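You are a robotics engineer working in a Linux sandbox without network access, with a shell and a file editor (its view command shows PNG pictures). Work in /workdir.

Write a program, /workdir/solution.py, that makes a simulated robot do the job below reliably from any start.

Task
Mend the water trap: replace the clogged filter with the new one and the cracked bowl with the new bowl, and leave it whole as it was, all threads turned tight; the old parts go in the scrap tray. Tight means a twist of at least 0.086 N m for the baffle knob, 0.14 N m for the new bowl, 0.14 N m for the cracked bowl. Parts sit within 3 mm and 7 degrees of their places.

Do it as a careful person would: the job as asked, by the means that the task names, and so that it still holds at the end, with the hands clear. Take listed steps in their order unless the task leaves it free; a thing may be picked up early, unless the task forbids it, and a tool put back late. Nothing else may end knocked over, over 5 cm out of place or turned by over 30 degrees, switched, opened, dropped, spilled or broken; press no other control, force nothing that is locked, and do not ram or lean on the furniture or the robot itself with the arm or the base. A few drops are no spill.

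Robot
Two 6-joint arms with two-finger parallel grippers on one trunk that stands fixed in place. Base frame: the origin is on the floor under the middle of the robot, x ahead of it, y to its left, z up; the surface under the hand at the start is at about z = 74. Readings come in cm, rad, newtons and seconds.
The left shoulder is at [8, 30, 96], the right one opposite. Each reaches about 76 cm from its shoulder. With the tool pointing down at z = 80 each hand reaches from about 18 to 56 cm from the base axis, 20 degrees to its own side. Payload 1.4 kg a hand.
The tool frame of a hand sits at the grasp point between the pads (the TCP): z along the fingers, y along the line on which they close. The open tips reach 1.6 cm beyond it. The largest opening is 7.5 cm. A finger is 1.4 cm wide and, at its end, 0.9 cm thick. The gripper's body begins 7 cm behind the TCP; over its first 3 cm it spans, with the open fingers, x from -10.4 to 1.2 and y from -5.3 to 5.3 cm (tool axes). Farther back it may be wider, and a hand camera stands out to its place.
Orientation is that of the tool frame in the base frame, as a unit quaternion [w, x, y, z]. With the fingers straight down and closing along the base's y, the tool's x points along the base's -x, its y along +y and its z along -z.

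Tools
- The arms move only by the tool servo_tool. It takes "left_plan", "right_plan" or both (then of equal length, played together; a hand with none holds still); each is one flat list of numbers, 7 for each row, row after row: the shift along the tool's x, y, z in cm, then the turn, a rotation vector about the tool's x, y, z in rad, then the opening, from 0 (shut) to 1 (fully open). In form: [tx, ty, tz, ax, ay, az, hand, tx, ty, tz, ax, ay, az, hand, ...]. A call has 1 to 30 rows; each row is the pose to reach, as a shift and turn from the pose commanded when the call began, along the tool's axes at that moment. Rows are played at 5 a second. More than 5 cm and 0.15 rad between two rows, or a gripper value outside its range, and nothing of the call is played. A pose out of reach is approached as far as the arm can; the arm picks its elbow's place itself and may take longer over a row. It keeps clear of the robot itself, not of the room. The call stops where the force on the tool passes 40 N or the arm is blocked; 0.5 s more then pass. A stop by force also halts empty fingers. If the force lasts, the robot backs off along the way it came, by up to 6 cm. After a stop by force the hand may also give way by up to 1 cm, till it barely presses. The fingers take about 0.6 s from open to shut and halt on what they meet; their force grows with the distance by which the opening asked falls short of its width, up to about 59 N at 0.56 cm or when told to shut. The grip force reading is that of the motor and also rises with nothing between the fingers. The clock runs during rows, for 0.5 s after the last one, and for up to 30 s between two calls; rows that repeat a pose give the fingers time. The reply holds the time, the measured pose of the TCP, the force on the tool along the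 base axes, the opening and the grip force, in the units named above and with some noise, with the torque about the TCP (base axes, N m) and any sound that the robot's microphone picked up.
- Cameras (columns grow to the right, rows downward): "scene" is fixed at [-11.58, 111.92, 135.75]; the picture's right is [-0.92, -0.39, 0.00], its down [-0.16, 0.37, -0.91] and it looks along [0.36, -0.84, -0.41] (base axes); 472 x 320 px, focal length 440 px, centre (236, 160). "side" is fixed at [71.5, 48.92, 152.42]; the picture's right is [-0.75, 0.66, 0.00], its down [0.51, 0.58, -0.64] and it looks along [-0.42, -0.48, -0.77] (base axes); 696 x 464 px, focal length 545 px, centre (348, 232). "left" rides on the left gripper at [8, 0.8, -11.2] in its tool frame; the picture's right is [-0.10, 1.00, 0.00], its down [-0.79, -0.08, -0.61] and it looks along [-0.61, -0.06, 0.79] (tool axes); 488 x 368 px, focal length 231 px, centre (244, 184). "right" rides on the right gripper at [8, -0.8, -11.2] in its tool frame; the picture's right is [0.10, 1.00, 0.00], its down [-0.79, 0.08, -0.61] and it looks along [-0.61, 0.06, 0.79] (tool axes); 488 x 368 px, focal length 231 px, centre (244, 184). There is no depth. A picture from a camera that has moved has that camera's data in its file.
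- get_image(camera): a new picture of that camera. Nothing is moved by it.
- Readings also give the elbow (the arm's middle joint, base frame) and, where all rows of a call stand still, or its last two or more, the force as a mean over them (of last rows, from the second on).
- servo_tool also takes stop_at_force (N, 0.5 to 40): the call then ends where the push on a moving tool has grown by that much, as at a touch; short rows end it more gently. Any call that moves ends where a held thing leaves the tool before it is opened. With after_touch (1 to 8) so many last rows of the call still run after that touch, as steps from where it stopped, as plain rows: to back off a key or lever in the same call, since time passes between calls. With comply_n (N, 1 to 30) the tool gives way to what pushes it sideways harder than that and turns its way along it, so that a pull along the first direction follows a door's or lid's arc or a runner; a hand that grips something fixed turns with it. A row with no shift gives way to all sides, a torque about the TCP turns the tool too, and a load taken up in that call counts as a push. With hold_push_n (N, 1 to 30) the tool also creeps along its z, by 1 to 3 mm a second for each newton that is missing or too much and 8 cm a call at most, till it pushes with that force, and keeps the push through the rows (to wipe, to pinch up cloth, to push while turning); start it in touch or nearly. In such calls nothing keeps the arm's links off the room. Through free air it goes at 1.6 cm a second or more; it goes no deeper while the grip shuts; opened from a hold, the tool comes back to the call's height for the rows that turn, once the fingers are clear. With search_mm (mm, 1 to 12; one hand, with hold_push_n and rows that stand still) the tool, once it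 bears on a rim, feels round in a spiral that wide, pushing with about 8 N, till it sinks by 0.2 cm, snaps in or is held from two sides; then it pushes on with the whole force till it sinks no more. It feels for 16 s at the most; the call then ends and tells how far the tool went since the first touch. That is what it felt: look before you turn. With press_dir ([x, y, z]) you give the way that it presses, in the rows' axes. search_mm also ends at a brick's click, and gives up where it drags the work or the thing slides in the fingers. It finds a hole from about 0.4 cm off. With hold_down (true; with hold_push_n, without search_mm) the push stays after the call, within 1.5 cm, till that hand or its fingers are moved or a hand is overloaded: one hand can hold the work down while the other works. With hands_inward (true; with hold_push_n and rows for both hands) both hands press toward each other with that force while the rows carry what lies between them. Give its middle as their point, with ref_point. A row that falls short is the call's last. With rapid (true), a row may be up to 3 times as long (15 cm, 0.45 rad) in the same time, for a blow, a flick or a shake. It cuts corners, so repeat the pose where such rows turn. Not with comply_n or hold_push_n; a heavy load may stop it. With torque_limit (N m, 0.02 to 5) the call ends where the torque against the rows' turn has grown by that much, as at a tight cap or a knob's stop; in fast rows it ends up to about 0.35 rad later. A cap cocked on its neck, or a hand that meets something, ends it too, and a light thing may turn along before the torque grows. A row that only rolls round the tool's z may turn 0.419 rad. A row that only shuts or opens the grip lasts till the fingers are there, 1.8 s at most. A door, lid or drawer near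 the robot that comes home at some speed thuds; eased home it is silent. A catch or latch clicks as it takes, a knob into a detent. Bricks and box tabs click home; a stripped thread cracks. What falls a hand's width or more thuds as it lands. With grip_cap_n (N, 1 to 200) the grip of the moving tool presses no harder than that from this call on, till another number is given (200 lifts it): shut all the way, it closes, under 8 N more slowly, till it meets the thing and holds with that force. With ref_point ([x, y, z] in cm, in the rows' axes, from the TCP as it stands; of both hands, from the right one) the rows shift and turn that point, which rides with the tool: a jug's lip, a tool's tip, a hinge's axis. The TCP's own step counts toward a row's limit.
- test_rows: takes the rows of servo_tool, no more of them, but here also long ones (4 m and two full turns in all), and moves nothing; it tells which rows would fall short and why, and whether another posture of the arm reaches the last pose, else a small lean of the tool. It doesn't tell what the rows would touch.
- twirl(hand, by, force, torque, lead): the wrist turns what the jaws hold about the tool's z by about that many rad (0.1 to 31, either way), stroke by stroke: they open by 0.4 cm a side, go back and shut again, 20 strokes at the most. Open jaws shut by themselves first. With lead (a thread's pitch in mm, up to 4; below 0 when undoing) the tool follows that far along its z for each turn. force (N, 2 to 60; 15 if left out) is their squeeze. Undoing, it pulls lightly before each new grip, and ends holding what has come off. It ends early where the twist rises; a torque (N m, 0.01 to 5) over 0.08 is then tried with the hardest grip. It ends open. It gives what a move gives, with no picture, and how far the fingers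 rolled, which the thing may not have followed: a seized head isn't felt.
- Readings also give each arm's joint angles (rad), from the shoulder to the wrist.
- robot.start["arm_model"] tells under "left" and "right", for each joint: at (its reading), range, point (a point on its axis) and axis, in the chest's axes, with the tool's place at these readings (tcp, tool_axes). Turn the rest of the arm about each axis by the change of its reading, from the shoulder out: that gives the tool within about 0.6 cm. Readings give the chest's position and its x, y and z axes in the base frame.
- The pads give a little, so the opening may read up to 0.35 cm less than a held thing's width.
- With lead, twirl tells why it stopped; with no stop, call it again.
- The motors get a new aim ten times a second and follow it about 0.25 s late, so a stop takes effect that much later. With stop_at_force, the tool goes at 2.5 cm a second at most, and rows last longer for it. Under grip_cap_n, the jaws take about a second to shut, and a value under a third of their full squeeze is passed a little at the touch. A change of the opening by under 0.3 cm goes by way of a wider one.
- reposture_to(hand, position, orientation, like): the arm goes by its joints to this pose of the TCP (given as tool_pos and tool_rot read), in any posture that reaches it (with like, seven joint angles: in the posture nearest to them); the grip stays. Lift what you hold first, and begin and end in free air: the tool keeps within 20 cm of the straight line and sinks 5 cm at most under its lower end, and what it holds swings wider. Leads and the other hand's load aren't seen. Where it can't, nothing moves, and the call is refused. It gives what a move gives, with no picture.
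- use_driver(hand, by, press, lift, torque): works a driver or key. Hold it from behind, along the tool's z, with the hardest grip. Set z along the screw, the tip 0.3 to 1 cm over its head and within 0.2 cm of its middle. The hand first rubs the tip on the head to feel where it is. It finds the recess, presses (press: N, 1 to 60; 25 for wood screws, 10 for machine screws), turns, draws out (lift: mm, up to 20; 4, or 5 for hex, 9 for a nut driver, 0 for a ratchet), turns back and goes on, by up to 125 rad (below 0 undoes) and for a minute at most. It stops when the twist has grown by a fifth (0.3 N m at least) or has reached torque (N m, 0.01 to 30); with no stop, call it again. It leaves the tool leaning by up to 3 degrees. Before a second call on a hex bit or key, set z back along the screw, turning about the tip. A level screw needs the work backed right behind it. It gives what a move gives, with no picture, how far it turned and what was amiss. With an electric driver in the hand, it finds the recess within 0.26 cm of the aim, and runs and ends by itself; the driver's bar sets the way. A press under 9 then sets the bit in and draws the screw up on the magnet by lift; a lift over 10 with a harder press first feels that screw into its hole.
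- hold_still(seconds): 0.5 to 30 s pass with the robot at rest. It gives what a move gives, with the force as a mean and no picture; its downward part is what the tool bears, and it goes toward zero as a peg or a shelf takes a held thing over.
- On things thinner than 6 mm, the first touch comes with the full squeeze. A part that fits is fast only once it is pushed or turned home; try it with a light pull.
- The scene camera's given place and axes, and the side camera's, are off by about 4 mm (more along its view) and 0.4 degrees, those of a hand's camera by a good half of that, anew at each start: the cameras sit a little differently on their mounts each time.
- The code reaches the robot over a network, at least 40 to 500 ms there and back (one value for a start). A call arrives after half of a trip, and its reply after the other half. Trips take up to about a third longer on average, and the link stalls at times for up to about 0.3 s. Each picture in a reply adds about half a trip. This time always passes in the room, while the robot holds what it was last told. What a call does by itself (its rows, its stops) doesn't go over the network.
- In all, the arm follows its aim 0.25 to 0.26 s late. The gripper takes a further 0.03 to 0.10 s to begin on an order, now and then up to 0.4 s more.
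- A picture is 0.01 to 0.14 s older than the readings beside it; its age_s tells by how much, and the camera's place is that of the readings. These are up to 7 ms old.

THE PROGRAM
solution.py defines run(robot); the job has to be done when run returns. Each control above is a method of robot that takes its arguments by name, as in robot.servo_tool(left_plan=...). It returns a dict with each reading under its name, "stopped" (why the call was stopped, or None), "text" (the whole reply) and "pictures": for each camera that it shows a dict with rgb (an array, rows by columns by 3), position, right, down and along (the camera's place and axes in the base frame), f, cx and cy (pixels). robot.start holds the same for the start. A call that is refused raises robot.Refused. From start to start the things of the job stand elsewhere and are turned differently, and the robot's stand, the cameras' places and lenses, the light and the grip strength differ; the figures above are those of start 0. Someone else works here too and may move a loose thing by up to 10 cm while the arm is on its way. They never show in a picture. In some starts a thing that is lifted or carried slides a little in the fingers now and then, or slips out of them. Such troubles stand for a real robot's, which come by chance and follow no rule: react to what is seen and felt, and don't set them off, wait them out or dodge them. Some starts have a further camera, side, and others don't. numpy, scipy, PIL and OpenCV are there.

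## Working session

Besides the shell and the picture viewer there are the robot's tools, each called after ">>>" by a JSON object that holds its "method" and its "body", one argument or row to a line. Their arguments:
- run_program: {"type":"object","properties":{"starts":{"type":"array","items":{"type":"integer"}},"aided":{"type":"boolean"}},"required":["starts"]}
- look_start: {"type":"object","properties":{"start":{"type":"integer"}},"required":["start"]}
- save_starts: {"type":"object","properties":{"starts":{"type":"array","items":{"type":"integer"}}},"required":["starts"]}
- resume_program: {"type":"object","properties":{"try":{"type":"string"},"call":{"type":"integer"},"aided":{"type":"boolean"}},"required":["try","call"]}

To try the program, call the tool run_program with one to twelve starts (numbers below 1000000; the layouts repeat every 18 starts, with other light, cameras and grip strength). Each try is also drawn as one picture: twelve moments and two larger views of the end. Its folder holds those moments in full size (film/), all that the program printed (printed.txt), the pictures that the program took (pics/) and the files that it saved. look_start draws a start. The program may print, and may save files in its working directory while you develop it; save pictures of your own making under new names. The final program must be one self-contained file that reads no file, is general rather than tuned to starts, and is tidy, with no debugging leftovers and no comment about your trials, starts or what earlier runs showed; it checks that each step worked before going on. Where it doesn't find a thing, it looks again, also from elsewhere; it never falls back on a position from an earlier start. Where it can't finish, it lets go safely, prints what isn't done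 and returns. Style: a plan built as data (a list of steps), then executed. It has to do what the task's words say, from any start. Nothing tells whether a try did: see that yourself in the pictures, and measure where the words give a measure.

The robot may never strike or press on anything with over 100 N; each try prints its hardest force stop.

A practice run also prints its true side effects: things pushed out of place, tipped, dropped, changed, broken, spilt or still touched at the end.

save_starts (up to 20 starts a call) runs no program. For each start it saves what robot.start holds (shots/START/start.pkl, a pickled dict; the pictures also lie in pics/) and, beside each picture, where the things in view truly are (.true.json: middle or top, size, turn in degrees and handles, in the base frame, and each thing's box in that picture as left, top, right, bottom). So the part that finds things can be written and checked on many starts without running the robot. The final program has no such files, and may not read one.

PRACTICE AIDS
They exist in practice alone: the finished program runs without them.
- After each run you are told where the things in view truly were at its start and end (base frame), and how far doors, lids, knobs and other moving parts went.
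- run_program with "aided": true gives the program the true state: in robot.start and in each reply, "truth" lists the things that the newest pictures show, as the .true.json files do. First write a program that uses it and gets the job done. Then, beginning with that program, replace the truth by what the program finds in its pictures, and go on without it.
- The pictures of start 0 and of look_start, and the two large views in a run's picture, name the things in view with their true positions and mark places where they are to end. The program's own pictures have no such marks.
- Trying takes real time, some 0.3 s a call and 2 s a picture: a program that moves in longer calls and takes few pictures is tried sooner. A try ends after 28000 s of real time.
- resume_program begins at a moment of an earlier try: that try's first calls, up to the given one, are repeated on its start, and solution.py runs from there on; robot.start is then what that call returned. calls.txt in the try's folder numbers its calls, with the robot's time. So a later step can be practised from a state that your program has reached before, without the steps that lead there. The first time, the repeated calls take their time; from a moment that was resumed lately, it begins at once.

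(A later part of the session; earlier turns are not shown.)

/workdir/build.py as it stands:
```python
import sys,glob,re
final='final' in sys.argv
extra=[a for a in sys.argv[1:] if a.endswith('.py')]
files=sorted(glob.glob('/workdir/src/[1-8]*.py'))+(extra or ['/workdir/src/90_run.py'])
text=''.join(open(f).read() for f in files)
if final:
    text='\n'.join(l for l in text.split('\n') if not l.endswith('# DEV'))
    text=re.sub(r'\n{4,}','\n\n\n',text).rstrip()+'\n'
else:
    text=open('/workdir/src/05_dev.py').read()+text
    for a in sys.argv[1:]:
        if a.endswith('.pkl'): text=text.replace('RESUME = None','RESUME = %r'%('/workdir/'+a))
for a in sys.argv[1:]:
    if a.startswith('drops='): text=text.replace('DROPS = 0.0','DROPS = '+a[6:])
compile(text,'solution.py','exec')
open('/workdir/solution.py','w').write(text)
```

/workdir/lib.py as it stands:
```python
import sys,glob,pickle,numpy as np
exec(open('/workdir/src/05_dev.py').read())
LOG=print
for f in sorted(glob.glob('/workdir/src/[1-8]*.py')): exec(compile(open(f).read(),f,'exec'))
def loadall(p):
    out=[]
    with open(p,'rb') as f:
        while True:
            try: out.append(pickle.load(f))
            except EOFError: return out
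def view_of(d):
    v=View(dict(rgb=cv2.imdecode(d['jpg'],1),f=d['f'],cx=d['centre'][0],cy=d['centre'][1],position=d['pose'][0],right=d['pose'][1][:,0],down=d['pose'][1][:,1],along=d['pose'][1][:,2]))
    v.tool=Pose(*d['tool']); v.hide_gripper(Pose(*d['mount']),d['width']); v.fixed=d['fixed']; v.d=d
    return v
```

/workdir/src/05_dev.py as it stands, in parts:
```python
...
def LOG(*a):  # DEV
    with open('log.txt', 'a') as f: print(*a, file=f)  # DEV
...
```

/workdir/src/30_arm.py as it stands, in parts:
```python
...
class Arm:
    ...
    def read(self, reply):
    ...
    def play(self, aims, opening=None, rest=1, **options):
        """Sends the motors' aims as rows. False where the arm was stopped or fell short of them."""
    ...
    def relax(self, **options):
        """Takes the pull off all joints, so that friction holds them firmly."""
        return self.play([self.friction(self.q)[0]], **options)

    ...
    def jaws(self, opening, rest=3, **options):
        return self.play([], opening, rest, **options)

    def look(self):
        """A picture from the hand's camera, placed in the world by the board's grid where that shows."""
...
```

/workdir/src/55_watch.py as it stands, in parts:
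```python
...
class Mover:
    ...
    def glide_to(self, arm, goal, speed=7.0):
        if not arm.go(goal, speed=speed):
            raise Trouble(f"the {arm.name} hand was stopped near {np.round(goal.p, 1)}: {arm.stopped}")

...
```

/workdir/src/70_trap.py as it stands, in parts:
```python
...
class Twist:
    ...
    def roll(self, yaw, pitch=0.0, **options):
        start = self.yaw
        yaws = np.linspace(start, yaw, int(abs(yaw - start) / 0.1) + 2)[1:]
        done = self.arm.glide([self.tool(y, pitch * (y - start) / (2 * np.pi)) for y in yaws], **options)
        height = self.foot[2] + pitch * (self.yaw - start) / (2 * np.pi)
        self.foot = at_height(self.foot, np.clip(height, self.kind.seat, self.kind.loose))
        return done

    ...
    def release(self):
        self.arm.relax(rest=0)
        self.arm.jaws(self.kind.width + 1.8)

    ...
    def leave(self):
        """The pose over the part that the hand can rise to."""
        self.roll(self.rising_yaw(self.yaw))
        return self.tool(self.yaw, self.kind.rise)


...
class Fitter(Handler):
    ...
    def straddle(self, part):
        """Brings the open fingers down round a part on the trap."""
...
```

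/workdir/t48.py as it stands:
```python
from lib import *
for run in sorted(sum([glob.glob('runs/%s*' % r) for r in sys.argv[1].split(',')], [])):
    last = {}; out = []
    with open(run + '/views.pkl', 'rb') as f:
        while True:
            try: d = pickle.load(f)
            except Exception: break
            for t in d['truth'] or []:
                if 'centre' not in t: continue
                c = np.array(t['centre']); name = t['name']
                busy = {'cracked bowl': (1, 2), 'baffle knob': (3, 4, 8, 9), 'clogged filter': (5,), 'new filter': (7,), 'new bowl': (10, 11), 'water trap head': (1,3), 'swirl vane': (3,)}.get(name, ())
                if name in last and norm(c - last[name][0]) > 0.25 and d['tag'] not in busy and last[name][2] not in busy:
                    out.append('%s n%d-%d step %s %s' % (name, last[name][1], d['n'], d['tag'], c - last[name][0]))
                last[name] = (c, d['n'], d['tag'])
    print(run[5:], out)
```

View /workdir/view/m1.png

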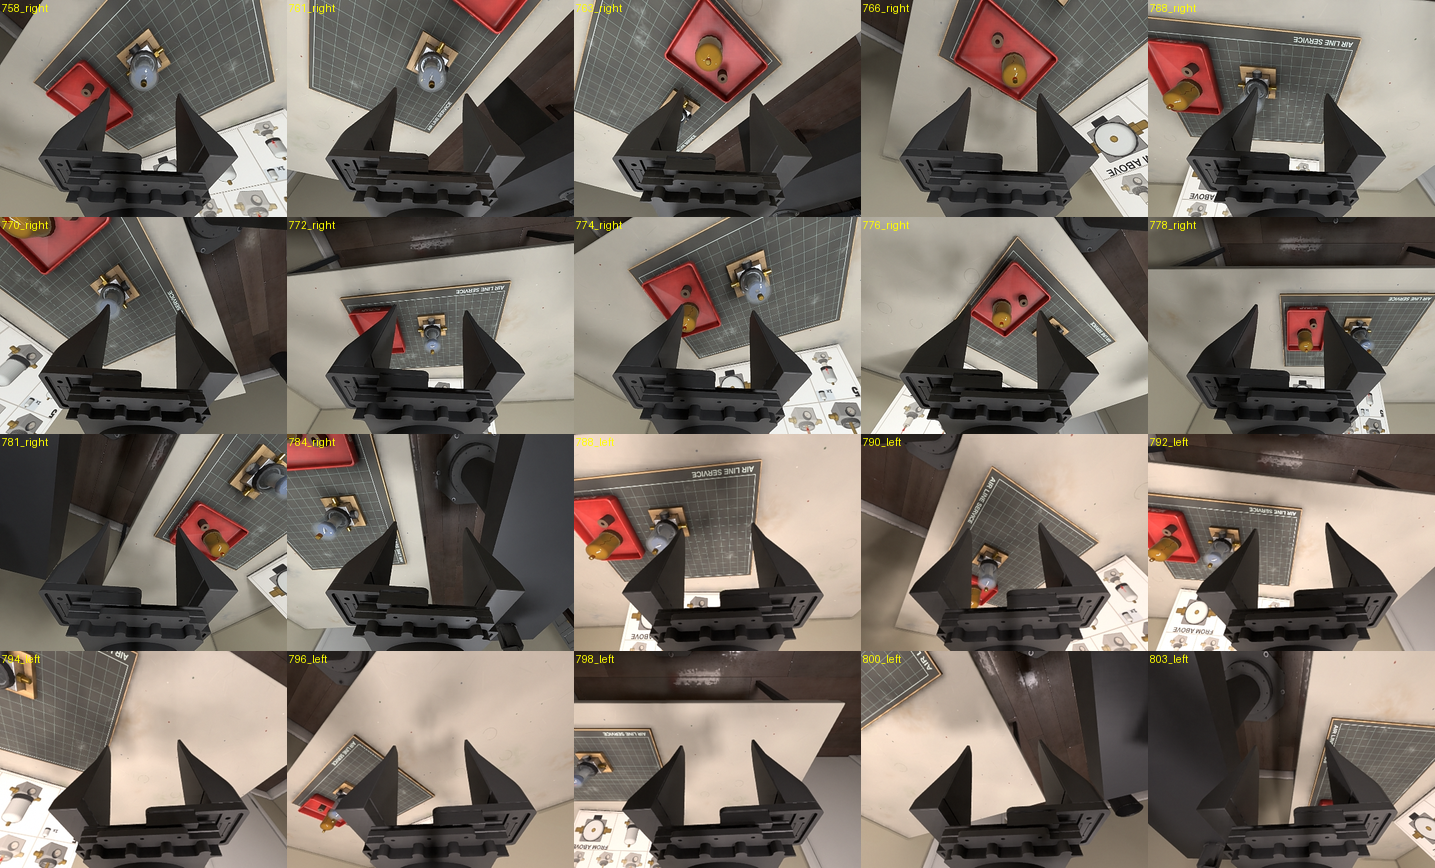

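View /workdir/view/m2.png

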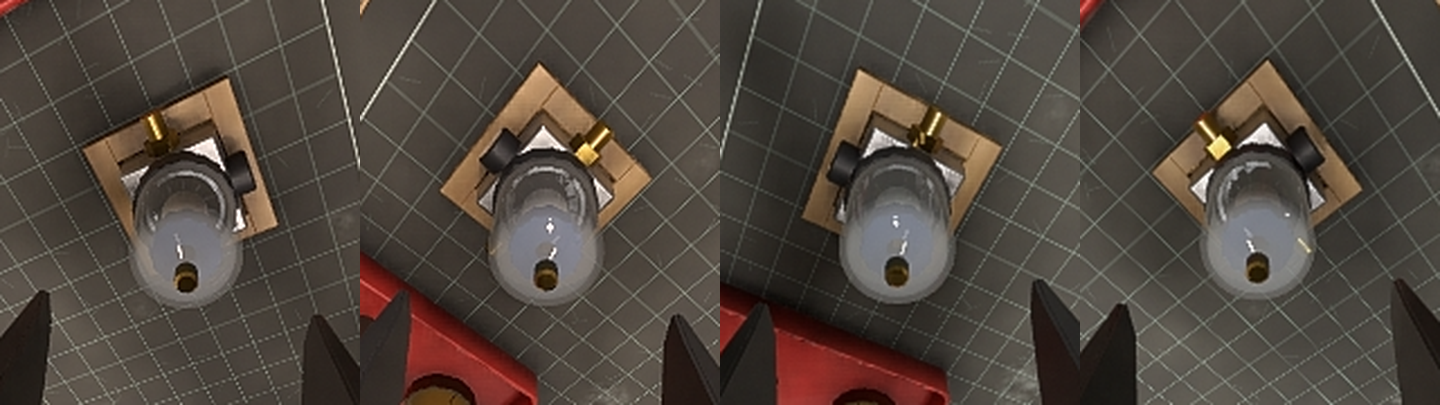

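```bash
cd /workdir && ls -t exp | head -5; f=$(ls -t exp/*.py | head -1); cat $f | cut -c1-220; cat t49.py | head -50 | cut -c1-200
```

```text
e41.py
e40.py
e21.py
e20.py
e14.py

exec(open('/workdir/src/90_run.py').read().split('def run(robot)')[0])

def yaws(f, name):
    f.arms[0].robot.get_image(camera='scene')
    k = f.arms[0].robot.known
    return k[name]['yaw'], k['water trap head']['yaw']

def probe(f, name, way, steps, force):
    part = f.bench.parts[name]
    twist = f.straddle(part); arm = twist.arm
    twist.roll(twist.middle - 0.3 * way); arm.jaws(0.0, grip_cap_n=force)
    arm.look(); k = arm.robot.known
    LOG('PROBE', name, way, k[name]['yaw'], k['water trap head']['yaw'])
    y0 = twist.yaw
    for i in range(steps):
        arm.play([arm.aim + np.eye(6)[5] * arm.side * way * 0.012], rest=3)
        t = arm.reply[arm.name + '_ft_torque'][2]
        if i % 2 == 0: arm.look()
        LOG('P  %2d hand %.1f lag %.0f torque %.2f' % (i, np.degrees(twist.yaw - y0), 1000 * (arm.aim - arm.q)[5], t), k[name]['yaw'], k['water trap head']['yaw'], 'w', arm.width)
    arm.relax(); twist.release()
    f.glide_to(arm, twist.leave())

def run(robot):
    robot = Tap(robot); f = Fitter(robot)
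    for k, step in enumerate(PLAN[:12]):
        LOG('=====', k, step.words); STORE(robot, f, k)
        step.action(f, *step.things)
        if step.action is Fitter.screw_on or k in (0, 2):
            name = {0: 'cracked bowl', 2: 'baffle knob'}.get(k) or step.things[0]
            if k == 2: f.height_on_trap(f.bench.parts[name])
            if k == 0: f.height_on_trap(f.bench.parts[name])
            probe(f, name, 1, 14, 45.0)
            if k > 2:
                step.action(f, *step.things)
                probe(f, name, -1, 30, 58.0)
from lib import *
import types
m = types.ModuleType('<run_path>'); m.__dict__.update(globals()); sys.modules['<run_path>'] = m
run = sys.argv[1]; ns = [int(a) for a in sys.argv[2:]]
st = sorted(glob.glob('runs/%s/state_*.pkl' % run), key=lambda p: int(p.split('_')[-1][:-4]))
V = {}
with open(f'runs/{run}/views.pkl','rb') as f:
    while True:
        try: d=pickle.load(f)
        except EOFError: break
        if d['n'] in ns: V[d['n']]=d
tiles = []
for n in ns:
    job = pickle.load(open([p for p in st if int(p.split('_')[-1][:-4]) <= n][-1], 'rb'))[0]
    d = V[n]; v = view_of(d); arm = [a for a in job.arms if a.name == d['hand']][0]
    job.bench.tray.shape = Bench().tray.shape
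    s = Sight(v, np.median(arm.mat_colours, 0), job.bench); tray = job.bench.tray
    T = {t['name']: t for t in d['truth']}
    true = Pose(at_height(np.array(T['scrap tray']['centre']) - d['true_board'], 0.0), tray.pose.R)
    f = s.recheck(tray, tray.pose, 0.7); hit, shade = s.fit
    print(n, 'q %.2f shown %.2f' % (f.quality, f.shown), f.pose.p - true.p, 'hit %.2f shade %.2f' % (hit.mean(), shade.mean()))
    red = s.shades[..., list(SHADE_NAMES).index('red')]
    for base in (v.rgb[..., ::-1], np.repeat(red[..., None], 3, -1) * 200):
        im = cv2.resize(base.astype(np.uint8), None, fx=1.4, fy=1.4, interpolation=cv2.INTER_CUBIC)
        for p, h, sh in zip(v.pixels(s.last.points), hit, shade): cv2.circle(im, tuple(int(a) for a in p * 1.4), 1, (255 * (1 - float(sh)), 255 * float(h), 255 * (1 - float(h))), -1)
        tiles.append(im[:330])
cv2.imwrite('view/full.png', np.vstack([np.hstack(tiles[i:i+2]) for i in range(0, len(tiles), 2)]))
```

```bash
cd /workdir && for f in $(grep -l PROBE runs/*/log.txt); do echo $f; grep 'PROBE\|TROUBLE' $f; done; f=$(grep -l 'PROBE new bowl' runs/*/log.txt | tail -1); [ -n "$f" ] && awk '/PROBE new bowl/{p=1} p&&/^P/' $f | head -50
```

```text
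runs/039_start63/log.txt
PROBE cracked bowl 1 -90.0 -90.0
PROBE baffle knob 1 -90.0 -90.0
PROBE baffle knob 1 -79.0 -91.0
PROBE baffle knob -1 -77.0 -91.0
```

```bash
cd /workdir && grep '^P' runs/039_start63/log.txt | cut -c1-80 | awk '/PROBE/{print; next} NR%2==0' | head -50; tail -3 runs/039_start63/log.txt | cut -c1-200
```

```text
PROBE cracked bowl 1 -90.0 -90.0
P   0 hand -0.0 lag -2 torque 0.01 -90.0 -90.0 w 4.03
P   2 hand 0.7 lag -13 torque -0.04 -89.0 -89.0 w 4.03
P   4 hand 1.3 lag -25 torque -0.14 -89.0 -89.0 w 4.03
P   6 hand 1.7 lag -41 torque -0.30 -88.0 -89.0 w 4.03
P   8 hand 3.0 lag -41 torque -0.27 -87.0 -89.0 w 4.03
P  10 hand 4.3 lag -44 torque -0.28 -86.0 -89.0 w 4.03
P  12 hand 5.6 lag -44 torque -0.28 -85.0 -89.0 w 4.03
PROBE baffle knob 1 -90.0 -90.0
P   1 hand -0.1 lag -8 torque -0.04 -90.0 -90.0 w 2.47
P   3 hand 0.9 lag -16 torque -0.05 -89.0 -89.0 w 2.47
P   5 hand 1.6 lag -25 torque -0.14 -89.0 -89.0 w 2.47
P   7 hand 3.2 lag -21 torque -0.10 -87.0 -89.0 w 2.47
P   9 hand 4.4 lag -25 torque -0.11 -86.0 -89.0 w 2.47
P  11 hand 6.0 lag -21 torque -0.11 -85.0 -89.0 w 2.47
P  13 hand 7.5 lag -20 torque -0.09 -83.0 -89.0 w 2.47
PROBE baffle knob 1 -79.0 -91.0
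P   0 hand -0.0 lag -1 torque 0.03 -79.0 -91.0 w 2.41
P   2 hand 0.4 lag -16 torque 0.01 -78.0 -90.0 w 2.41
P   4 hand 1.4 lag -21 torque -0.08 -77.0 -89.0 w 2.41
P   6 hand 2.2 lag -31 torque -0.15 -76.0 -89.0 w 2.41
P   8 hand 3.1 lag -40 torque -0.16 -75.0 -89.0 w 2.41
P  10 hand 4.3 lag -42 torque -0.20 -74.0 -89.0 w 2.41
P  12 hand 5.8 lag -40 torque -0.16 -73.0 -89.0 w 2.41
PROBE baffle knob -1 -77.0 -91.0
P   1 hand 0.2 lag 14 torque 0.05 -77.0 -91.0 w 2.43
P   3 hand -0.2 lag 31 torque 0.15 -77.0 -91.0 w 2.43
P   5 hand -1.0 lag 41 torque 0.20 -78.0 -91.0 w 2.43
P   7 hand -2.2 lag 44 torque 0.23 -79.0 -91.0 w 2.43
P   9 hand -3.4 lag 47 torque 0.26 -80.0 -91.0 w 2.43
P  11 hand -5.2 lag 41 torque 0.24 -81.0 -91.0 w 2.42
P  13 hand -6.8 lag 37 torque 0.25 -82.0 -91.0 w 2.42
P  15 hand -8.0 lag 40 torque 0.26 -82.0 -91.0 w 2.42
P  17 hand -9.2 lag 42 torque 0.19 -83.0 -91.0 w 2.44
P  19 hand -10.6 lag 41 torque 0.23 -84.0 -91.0 w 2.44
P  21 hand -11.8 lag 44 torque 0.22 -84.0 -91.0 w 2.44
P  23 hand -13.3 lag 44 torque 0.24 -85.0 -91.0 w 2.43
P  25 hand -14.2 lag 52 torque 0.25 -86.0 -91.0 w 2.43
P  27 hand -15.4 lag 55 torque 0.26 -87.0 -91.0 w 2.43
P  29 hand -16.7 lag 57 torque 0.29 -88.0 -91.0 w 2.43
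   gripped new bowl 4.05
   confirm new bowl q 0.76 shown 1.00 (array([0.01, 0.03, 0.1 ]), 'E[ 0.   -0.02  0.07] t0')
   [558 servo_tool t=1285] stopped in row 9 (right hand): the held thing left the tool; the commanded pose is now the measured one []
```

```bash
cd /workdir && cat > exp/e42.py <<'EOF'

exec(open('/workdir/src/90_run.py').read().replace('def run(robot)', 'def whole(robot)') + '    return fitter\n')

def probe(f, name, way, steps, force):
    part = f.bench.parts[name]
    twist = f.straddle(part); arm = twist.arm
    twist.roll(twist.middle - 0.3 * way); arm.jaws(0.0, grip_cap_n=force)
    arm.look(); k = arm.robot.known
    LOG('PROBE', name, way, k[name]['yaw'], k['water trap head']['yaw'])
    y0 = twist.yaw
    for i in range(steps):
        arm.play([arm.aim + np.eye(6)[5] * arm.side * way * 0.012], rest=3)
        t = arm.reply[arm.name + '_ft_torque'][2]
        if i % 2 == 0: arm.look()
        LOG('P  %2d hand %.1f lag %.0f torque %.2f' % (i, np.degrees(twist.yaw - y0), 1000 * (arm.aim - arm.q)[5], t), k[name]['yaw'], k['water trap head']['yaw'], 'w', arm.width)
    arm.relax(); twist.release()
    f.glide_to(arm, twist.leave())

def run(robot):
    f = whole(robot)
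    probe(f, 'new bowl', 1, 16, 45.0)
EOF
python3 build.py exp/e42.py
```

```text
(no output)
```

>>> {"method": "run_program", "body": {
  "starts": [316,298,280,262,294,310],
  "aided": true
}}

```text
start 316: the program ran to its end; ended at 1411 s after 570 calls; force stops 0; side effects: none; picture: runs/047_start316/film.png
truly, at the start (base frame, cm): new filter middle [52.6, 8.3, 76.2], turned -35.0 degrees; new bowl middle [56.5, 0.7, 78.6], turned -156.0 degrees; cracked bowl middle [45.5, -8.5, 81.6], turned -90.0 degrees; scrap tray top [46.0, -23.0, 75.4], turned -90.0 degrees; scrap tray middle [46.0, -23.0, 76.2], turned -90.0 degrees; water trap head middle [45.0, -8.5, 78.7], turned -90.0 degrees; repair board middle [50.5, -10.0, 75.0], turned -90.0 degrees
truly, at the end (base frame, cm): swirl vane middle [45.5, -8.6, 78.6], turned -91.0 degrees; new filter middle [45.5, -8.5, 80.4], turned -50.0 degrees; baffle knob middle [45.5, -8.5, 82.3], turned 1.0 degrees; new bowl middle [45.5, -8.5, 81.6], turned -150.0 degrees; clogged filter middle [43.6, -21.1, 76.6], turned 44.0 degrees; cracked bowl middle [48.2, -23.1, 79.0], turned -25.0 degrees; scrap tray top [46.1, -22.9, 75.4], turned -91.0 degrees; water trap head middle [45.1, -8.5, 78.7], turned -90.0 degrees; repair board middle [50.5, -10.0, 75.0], turned -90.0 degrees; scrap tray middle [46.1, -22.9, 76.2], turned -91.0 degrees; trap leaflet middle [83.3, -10.7, 87.3], turned -95.0 degrees
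The water trap is mended.

start 298: the program ran to its end; ended at 1430 s after 573 calls; force stops 0; side effects: none; picture: runs/047_start298/film.png
truly, at the start (base frame, cm): new filter middle [52.6, 8.3, 76.2], turned -35.0 degrees; new bowl middle [56.5, 0.7, 78.6], turned -156.0 degrees; cracked bowl middle [45.5, -8.5, 81.6], turned -90.0 degrees; scrap tray top [46.0, -23.0, 75.4], turned -90.0 degrees; scrap tray middle [46.0, -23.0, 76.2], turned -90.0 degrees; water trap head middle [45.0, -8.5, 78.7], turned -90.0 degrees; repair board middle [50.5, -10.0, 75.0], turned -90.0 degrees
truly, at the end (base frame, cm): swirl vane middle [45.6, -8.5, 78.6], turned -89.0 degrees; new filter middle [45.5, -8.5, 80.4], turned -51.0 degrees; baffle knob middle [45.5, -8.5, 82.3], turned -4.0 degrees; new bowl middle [45.5, -8.5, 81.6], turned -150.0 degrees; clogged filter middle [43.7, -21.1, 76.6], turned 60.0 degrees; cracked bowl middle [48.0, -22.5, 79.0], turned -44.0 degrees; scrap tray top [46.1, -22.7, 75.4], turned -91.0 degrees; water trap head middle [45.1, -8.5, 78.7], turned -90.0 degrees; repair board middle [50.5, -10.0, 75.0], turned -90.0 degrees; scrap tray middle [46.1, -22.7, 76.2], turned -91.0 degrees; trap leaflet middle [83.3, -10.7, 87.3], turned -95.0 degrees
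The water trap is mended.

start 280: the program ran to its end; ended at 1629 s after 561 calls; force stops 0; side effects: none; picture: runs/047_start280/film.png
truly, at the start (base frame, cm): new filter middle [52.6, 8.3, 76.2], turned -35.0 degrees; new bowl middle [56.5, 0.7, 78.6], turned -156.0 degrees; cracked bowl middle [45.5, -8.5, 81.6], turned -90.0 degrees; scrap tray top [46.0, -23.0, 75.4], turned -90.0 degrees; scrap tray middle [46.0, -23.0, 76.2], turned -90.0 degrees; water trap head middle [45.0, -8.5, 78.7], turned -90.0 degrees; repair board middle [50.5, -10.0, 75.0], turned -90.0 degrees
truly, at the end (base frame, cm): swirl vane middle [45.5, -8.5, 78.6], turned -89.0 degrees; new filter middle [45.5, -8.5, 80.4], turned -48.0 degrees; baffle knob middle [45.5, -8.5, 82.3], turned -10.0 degrees; new bowl middle [45.5, -8.5, 81.6], turned -149.0 degrees; clogged filter middle [43.6, -21.0, 76.6], turned 64.0 degrees; cracked bowl middle [48.4, -22.7, 79.0], turned -90.0 degrees; scrap tray top [46.6, -22.6, 75.4], turned -91.0 degrees; water trap head middle [45.0, -8.5, 78.7], turned -89.0 degrees; repair board middle [50.5, -10.0, 75.0], turned -90.0 degrees; scrap tray middle [46.6, -22.6, 76.2], turned -91.0 degrees; trap leaflet middle [83.3, -10.7, 87.3], turned -95.0 degrees
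The water trap is mended.

start 262: the program ran to its end; ended at 1523 s after 608 calls; force stops 0; side effects: none; picture: runs/047_start262/film.png
truly, at the start (base frame, cm): new filter middle [52.6, 8.3, 76.2], turned -35.0 degrees; new bowl middle [56.5, 0.7, 78.6], turned -156.0 degrees; cracked bowl middle [45.5, -8.5, 81.6], turned -90.0 degrees; scrap tray top [46.0, -23.0, 75.4], turned -90.0 degrees; water trap head middle [45.1, -8.5, 78.7], turned -90.0 degrees; scrap tray middle [46.0, -23.0, 76.2], turned -90.0 degrees; repair board middle [50.5, -10.0, 75.0], turned -90.0 degrees
truly, at the end (base frame, cm): swirl vane middle [45.5, -8.5, 78.6], turned -89.0 degrees; new filter middle [45.5, -8.5, 80.4], turned -33.0 degrees; baffle knob middle [45.5, -8.5, 82.3], turned 2.0 degrees; new bowl middle [45.5, -8.5, 81.6], turned -154.0 degrees; clogged filter middle [43.3, -21.5, 76.6], turned -45.0 degrees; cracked bowl middle [47.9, -23.2, 79.0], turned -63.0 degrees; scrap tray top [46.0, -23.0, 75.4], turned -90.0 degrees; water trap head middle [45.1, -8.5, 78.7], turned -89.0 degrees; repair board middle [50.5, -10.0, 75.0], turned -90.0 degrees; scrap tray middle [46.0, -23.0, 76.2], turned -90.0 degrees; trap leaflet middle [83.3, -10.7, 87.3], turned -95.0 degrees
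The water trap is mended.

start 294: the program ran to its end; ended at 1381 s after 549 calls; force stops 0; side effects: none; picture: runs/047_start294/film.png
truly, at the start (base frame, cm): new filter middle [38.6, 3.2, 76.2], turned -84.0 degrees; new bowl middle [36.9, 26.2, 76.1], turned 1.0 degrees; cracked bowl middle [45.5, 1.5, 81.6], turned -90.0 degrees; scrap tray top [46.0, -13.0, 75.4], turned -90.0 degrees; scrap tray middle [46.0, -13.0, 76.2], turned -90.0 degrees; water trap head middle [45.0, 1.5, 78.7], turned -90.0 degrees; repair board middle [50.5, 0.0, 75.0], turned -90.0 degrees
truly, at the end (base frame, cm): swirl vane middle [45.5, 1.5, 78.6], turned -89.0 degrees; new filter middle [45.5, 1.5, 80.4], turned -81.0 degrees; baffle knob middle [45.5, 1.5, 82.3], turned -13.0 degrees; new bowl middle [45.5, 1.5, 81.6], turned -26.0 degrees; clogged filter middle [49.4, -12.9, 76.6], turned -120.0 degrees; cracked bowl middle [41.8, -15.1, 78.1], turned 30.0 degrees; scrap tray top [45.7, -13.1, 75.4], turned -90.0 degrees; water trap head middle [45.0, 1.5, 78.7], turned -89.0 degrees; repair board middle [50.5, 0.0, 75.0], turned -90.0 degrees; scrap tray middle [45.7, -13.1, 76.2], turned -90.0 degrees; trap leaflet middle [81.0, 0.0, 87.3], turned -88.0 degrees
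The water trap is mended.

start 310: the program ran to its end; ended at 1441 s after 549 calls; force stops 0; side effects: none; picture: runs/047_start310/film.png
truly, at the start (base frame, cm): new filter middle [42.9, -3.0, 76.2], turned -83.0 degrees; new bowl middle [45.6, 28.6, 77.6], turned 124.0 degrees; cracked bowl middle [40.5, 6.5, 81.6], turned -90.0 degrees; scrap tray top [52.2, 10.7, 75.4], turned 172.0 degrees; water trap head middle [40.0, 6.5, 78.7], turned -90.0 degrees; repair board middle [45.5, 5.0, 75.0], turned -90.0 degrees; scrap tray middle [52.2, 10.7, 76.2], turned 172.0 degrees
truly, at the end (base frame, cm): swirl vane middle [40.5, 6.5, 78.6], turned -90.0 degrees; new filter middle [40.5, 6.5, 80.4], turned -86.0 degrees; baffle knob middle [40.5, 6.5, 82.3], turned 1.0 degrees; new bowl middle [40.5, 6.5, 81.6], turned 130.0 degrees; clogged filter middle [50.1, 7.9, 76.6], turned -165.0 degrees; cracked bowl middle [52.8, 14.0, 79.0], turned -78.0 degrees; scrap tray top [52.2, 10.7, 75.4], turned 172.0 degrees; water trap head middle [40.0, 6.5, 78.7], turned -89.0 degrees; repair board middle [45.5, 5.0, 75.0], turned -90.0 degrees; scrap tray middle [52.2, 10.7, 76.2], turned 172.0 degrees; trap leaflet middle [75.5, 4.7, 87.3], turned -90.0 degrees
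The water trap is mended.
```

```bash
cd /workdir && for r in runs/047_*; do echo $r $(grep '^P ' $r/log.txt | awk '{printf "%s ", $8}') '|' $(grep '^P ' $r/log.txt | awk 'NR%2==1{printf "%d ", $9-$10}'); done; grep 'TROUBLE\|SLID\|NOTICED\|^search\|heard\|out of reach\|ASTRAY\|CRAMPED\|UNEXPECTED' runs/047_*/log.txt | cut -c1-230; python3 t48.py 047 | cut -c1-400; grep -c dipped runs/047_*/log.txt
```

```text
runs/047_start262 0.07 0.04 -0.03 -0.03 -0.05 -0.04 -0.12 -0.23 -0.32 -0.30 -0.33 -0.32 -0.33 -0.27 -0.28 -0.34 | -70 -69 -69 -70 -69 -68 -67 -65
runs/047_start280 0.01 -0.03 -0.03 -0.03 -0.12 -0.12 -0.20 -0.27 -0.29 -0.27 -0.28 -0.25 -0.31 -0.27 -0.28 -0.30 | -66 -66 -66 -66 -65 -63 -62 -61
runs/047_start294 -0.08 -0.11 -0.14 -0.32 -0.28 -0.31 -0.28 -0.28 -0.30 -0.32 -0.27 -0.31 -0.30 -0.29 -0.29 -0.28 | 55 55 55 56 58 59 61 62
runs/047_start298 -0.03 -0.07 -0.05 -0.10 -0.05 -0.18 -0.27 -0.26 -0.29 -0.27 -0.31 -0.28 -0.25 -0.30 -0.28 -0.28 | -66 -66 -66 -66 -65 -63 -62 -61
runs/047_start310 0.06 0.02 -0.09 0.00 -0.12 -0.14 -0.21 -0.31 -0.31 -0.28 -0.36 -0.27 -0.28 -0.32 -0.28 -0.28 | 214 214 214 214 215 216 218 219
runs/047_start316 0.03 -0.02 -0.01 -0.08 -0.08 -0.11 -0.21 -0.33 -0.31 -0.29 -0.30 -0.32 -0.33 -0.33 -0.28 -0.29 | -65 -65 -65 -65 -64 -63 -62 -60
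runs/047_start262/log.txt:NOTICED new bowl [ 6.05 10.72  0.  ] [-3.   13.23  0.  ]
runs/047_start262/log.txt:search scrap tray [ -4.47 -13.02   1.2 ]
runs/047_start280/log.txt:search scrap tray [ -4.51 -13.04   1.2 ]
runs/047_start294/log.txt:search scrap tray [ -4.4  -13.01   1.2 ]
runs/047_start298/log.txt:CRAMPED [ -6.77 -11.61   7.24]
runs/047_start298/log.txt:search scrap tray [ -4.52 -13.06   1.2 ]
runs/047_start310/log.txt:search scrap tray [6.72 5.78 1.2 ]
runs/047_start316/log.txt:CRAMPED [ -6.81 -11.41   7.11]
runs/047_start316/log.txt:search scrap tray [ -4.5  -12.99   1.2 ]
047_start262 ['new bowl n215-219 step 7 [-9.   2.5  0. ]']
047_start280 ['cracked bowl n203-208 step 5 [0.6 0.3 0. ]', 'scrap tray n203-208 step 5 [0.6 0.3 0. ]']
047_start294 ['cracked bowl n188-191 step 5 [ 6.3 -1.4  0. ]', 'cracked bowl n202-207 step 5 [-6.9 -2.1 -0.9]', 'scrap tray n202-207 step 5 [-0.3 -0.1  0. ]']
047_start298 ['cracked bowl n206-211 step 5 [0.1 0.3 0. ]', 'scrap tray n206-211 step 5 [0.1 0.3 0. ]']
047_start310 []
047_start316 []
runs/047_start262/log.txt:11
runs/047_start280/log.txt:5
runs/047_start294/log.txt:8
runs/047_start298/log.txt:4
runs/047_start310/log.txt:5
runs/047_start316/log.txt:4
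```

```bash
cd /workdir && awk '/===== 5/{f=1} /===== 6/{f=0} f' runs/047_start294/log.txt | grep -v '^fix' | cut -c1-200; cat t31.py | head -30 | cut -c1-220; cat t48.py | cut -c1-220
```

```text
===== 5 put the clogged filter in the scrap tray
SAVED 5 at call 188 t=542 cpu 90
choose clogged filter 5.83 ('right', array([-5.25,  1.26,  6.37]), array([ 0.21,  0.21, -0.96]), 2.2, 0.0)
travel left [-28.92  42.    23.  ] yaw -0.0 lift 1 short 0.00
travel right [-5.25  1.26 10.87] yaw 0.8 lift 1 short 0.00
   confirm clogged filter q 0.71 shown 0.92 (array([-0.08, -0.14,  0.02]), 'E[-0.05 -0.09  0.02] t0')
spot scrap tray 0.00 None None
   confirm clogged filter q 0.84 shown 0.92 (array([ 0.02,  0.02, -0.  ]), 'E[-0.02 -0.07 -0.01] t0')
   confirm clogged filter q 0.81 shown 0.91 (array([ 0.12,  0.13, -0.12]), 'E[ 0.1   0.06 -0.12] t0')
   at the part, miss [ 0.01  0.21 -0.17]
   gripped clogged filter 1.79
   confirm clogged filter q 0.70 shown 0.92 (array([-0.08,  0.  , -0.08]), 'E[ 0.09  0.01 -0.08] t0')
   in hand clogged filter q 0.84 of 0.69 shift 0.03 err E[0.08 0.01 0.01] t0 w 1.79
travel right [ -2.45 -13.24   7.24] yaw 0.3 lift 2 short 0.00
   in hand clogged filter q 0.88 of 0.69 shift 0.03 err E[ 0.12 -0.04 -0.04] t2 w 1.79
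   confirm scrap tray q 0.74 shown 0.60 (array([ 0.14,  0.06, -0.04]), 'E[ 0.1  -0.01 -0.04] t0')
spot baffle knob 0.00 None None
spot new filter 0.00 None None
spot new bowl 0.00 None None
   confirm clogged filter q 0.83 shown 1.00 (array([ 0.99,  0.11, -0.11]), 'E[ 0.1  -0.06 -0.11] t0')
from lib import *
run,tag=sys.argv[1],int(sys.argv[2]); lo,hi=int(sys.argv[3]),int(sys.argv[4])
V=loadall(f'runs/{run}/views.pkl'); C={c[0]:c for c in loadall(f'runs/{run}/calls.pkl')}
V={d['n']:d for d in V}
for n in range(lo,hi):
    if n in V: d=V[n]; print(n,'   LOOK tag',d['tag'],d['hand'],d['tool'][0],'axis',d['tool'][1][:,2],'fixed',d['fixed'],'q',d['q'])
    elif n in C:
        _,name,k,r=C[n]; h='left' if 'left_plan' in k else 'right'
        print(n,name,h,len(k.get(h+'_plan',[]))//7,np.array(r[h+'_tool_pos']),'F',np.array(r[h+'_ft_force']),'w',r[h+'_width'])
if len(sys.argv)>5:
    for n in range(lo,hi):
        if n in V:
            T={t['name']:t for t in V[n]['truth'] if 'centre' in t}
            print(n,*[(T[k]['centre'],T[k]['foot_top_z'],T[k]['tilt'],T[k]['yaw']) for k in (sys.argv[5],'water trap head') if k in T])
from lib import *
for run in sorted(sum([glob.glob('runs/%s*' % r) for r in sys.argv[1].split(',')], [])):
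    last = {}; out = []
    with open(run + '/views.pkl', 'rb') as f:
        while True:
            try: d = pickle.load(f)
            except Exception: break
            for t in d['truth'] or []:
                if 'centre' not in t: continue
                c = np.array(t['centre']); name = t['name']
                busy = {'cracked bowl': (1, 2), 'baffle knob': (3, 4, 8, 9), 'clogged filter': (5,), 'new filter': (7,), 'new bowl': (10, 11), 'water trap head': (1,3), 'swirl vane': (3,)}.get(name, ())
                if name in last and norm(c - last[name][0]) > 0.25 and d['tag'] not in busy and last[name][2] not in busy:
                    out.append('%s n%d-%d step %s %s' % (name, last[name][1], d['n'], d['tag'], c - last[name][0]))
                last[name] = (c, d['n'], d['tag'])
    print(run[5:], out)
```

```bash
cd /workdir && python3 - <<'EOF'
from lib import *
for run,lo,hi in (('047_start294',186,216),('047_start280',200,216)):
    V={d['n']:d for d in loadall(f'runs/{run}/views.pkl')}
    tiles=[]
    for n in range(lo,hi):
        if n in V:
            d=V[n]; T={t['name']:t for t in d['truth'] if 'centre' in t}
            print(run,n,d['hand'],d['tool'][0],*[(k[:7],np.array(T[k]['centre'])-d['true_board'],T[k]['tilt']) for k in ('cracked bowl','scrap tray') if k in T])
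            im=cv2.imdecode(d['jpg'],1)[...,::-1].copy(); cv2.putText(im,str(n),(5,20),0,0.7,(0,255,255),2); tiles.append(cv2.resize(im,None,fx=0.72,fy=0.72,interpolation=cv2.INTER_AREA))
    while len(tiles)%4: tiles.append(tiles[0]*0)
    cv2.imwrite(f'view/{run}.png',np.vstack([np.hstack(tiles[i:i+4]) for i in range(0,len(tiles),4)]))
EOF
```

```text
047_start294 188 left [-11.14  14.89   5.59] ('cracked', array([ -8.1, -11.6,   4. ]), 0) ('scrap t', array([ -4.5, -13. ,   1.2]), 0)
047_start294 191 right [-5.12  0.99 11.03] ('cracked', array([ -1.8, -13. ,   4. ]), 0) ('scrap t', array([ -4.5, -13. ,   1.2]), 0)
047_start294 193 right [-5.13  1.12  9.85] ('cracked', array([ -1.8, -13. ,   4. ]), 0) ('scrap t', array([ -4.5, -13. ,   1.2]), 0)
047_start294 196 right [-5.19  1.07  6.54] ('cracked', array([ -1.8, -13. ,   4. ]), 0) ('scrap t', array([ -4.5, -13. ,   1.2]), 0)
047_start294 198 right [-5.24  1.12  6.54] ('cracked', array([ -1.8, -13. ,   4. ]), 0) ('scrap t', array([ -4.5, -13. ,   1.2]), 0)
047_start294 200 right [-5.34  1.03 10.76] ('cracked', array([ -1.8, -13. ,   4. ]), 0) ('scrap t', array([ -4.5, -13. ,   1.2]), 0)
047_start294 202 right [ -2.09 -11.95   9.28] ('cracked', array([ -1.8, -13. ,   4. ]), 0) ('scrap t', array([ -4.5, -13. ,   1.2]), 0)
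047_start294 207 right [ -1.64 -13.16   6.74] ('cracked', array([ -8.7, -15.1,   3.1]), 119) ('scrap t', array([ -4.8, -13.1,   1.2]), 0)
047_start294 209 right [-4.84  1.19 11.1 ] ('cracked', array([ -8.7, -15.1,   3.1]), 119) ('scrap t', array([ -4.8, -13.1,   1.2]), 0)
047_start294 212 right [-4.92  1.29 10.8 ] ('cracked', array([ -8.7, -15.1,   3.1]), 119) ('scrap t', array([ -4.8, -13.1,   1.2]), 0)
047_start294 214 right [-11.96   3.21  10.39] ('cracked', array([ -8.7, -15.1,   3.1]), 119) ('scrap t', array([ -4.8, -13.1,   1.2]), 0)
047_start280 200 right [-5.19  1.55 10.91] ('cracked', array([ -2.7, -13. ,   4. ]), 0) ('scrap t', array([ -4.5, -13. ,   1.2]), 0)
047_start280 203 right [ -7.08 -11.07   7.2 ] ('cracked', array([ -2.7, -13. ,   4. ]), 0) ('scrap t', array([ -4.5, -13. ,   1.2]), 0)
047_start280 208 right [ -7.2  -11.45   7.32] ('cracked', array([ -2.1, -12.7,   4. ]), 0) ('scrap t', array([ -3.9, -12.7,   1.2]), 0)
047_start280 210 right [-4.85  1.28 11.  ] ('cracked', array([ -2.1, -12.7,   4. ]), 0) ('scrap t', array([ -3.9, -12.7,   1.2]), 0)
047_start280 213 right [-5.16  1.75 10.93] ('cracked', array([ -2.1, -12.7,   4. ]), 0) ('scrap t', array([ -3.9, -12.7,   1.2]), 0)
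```

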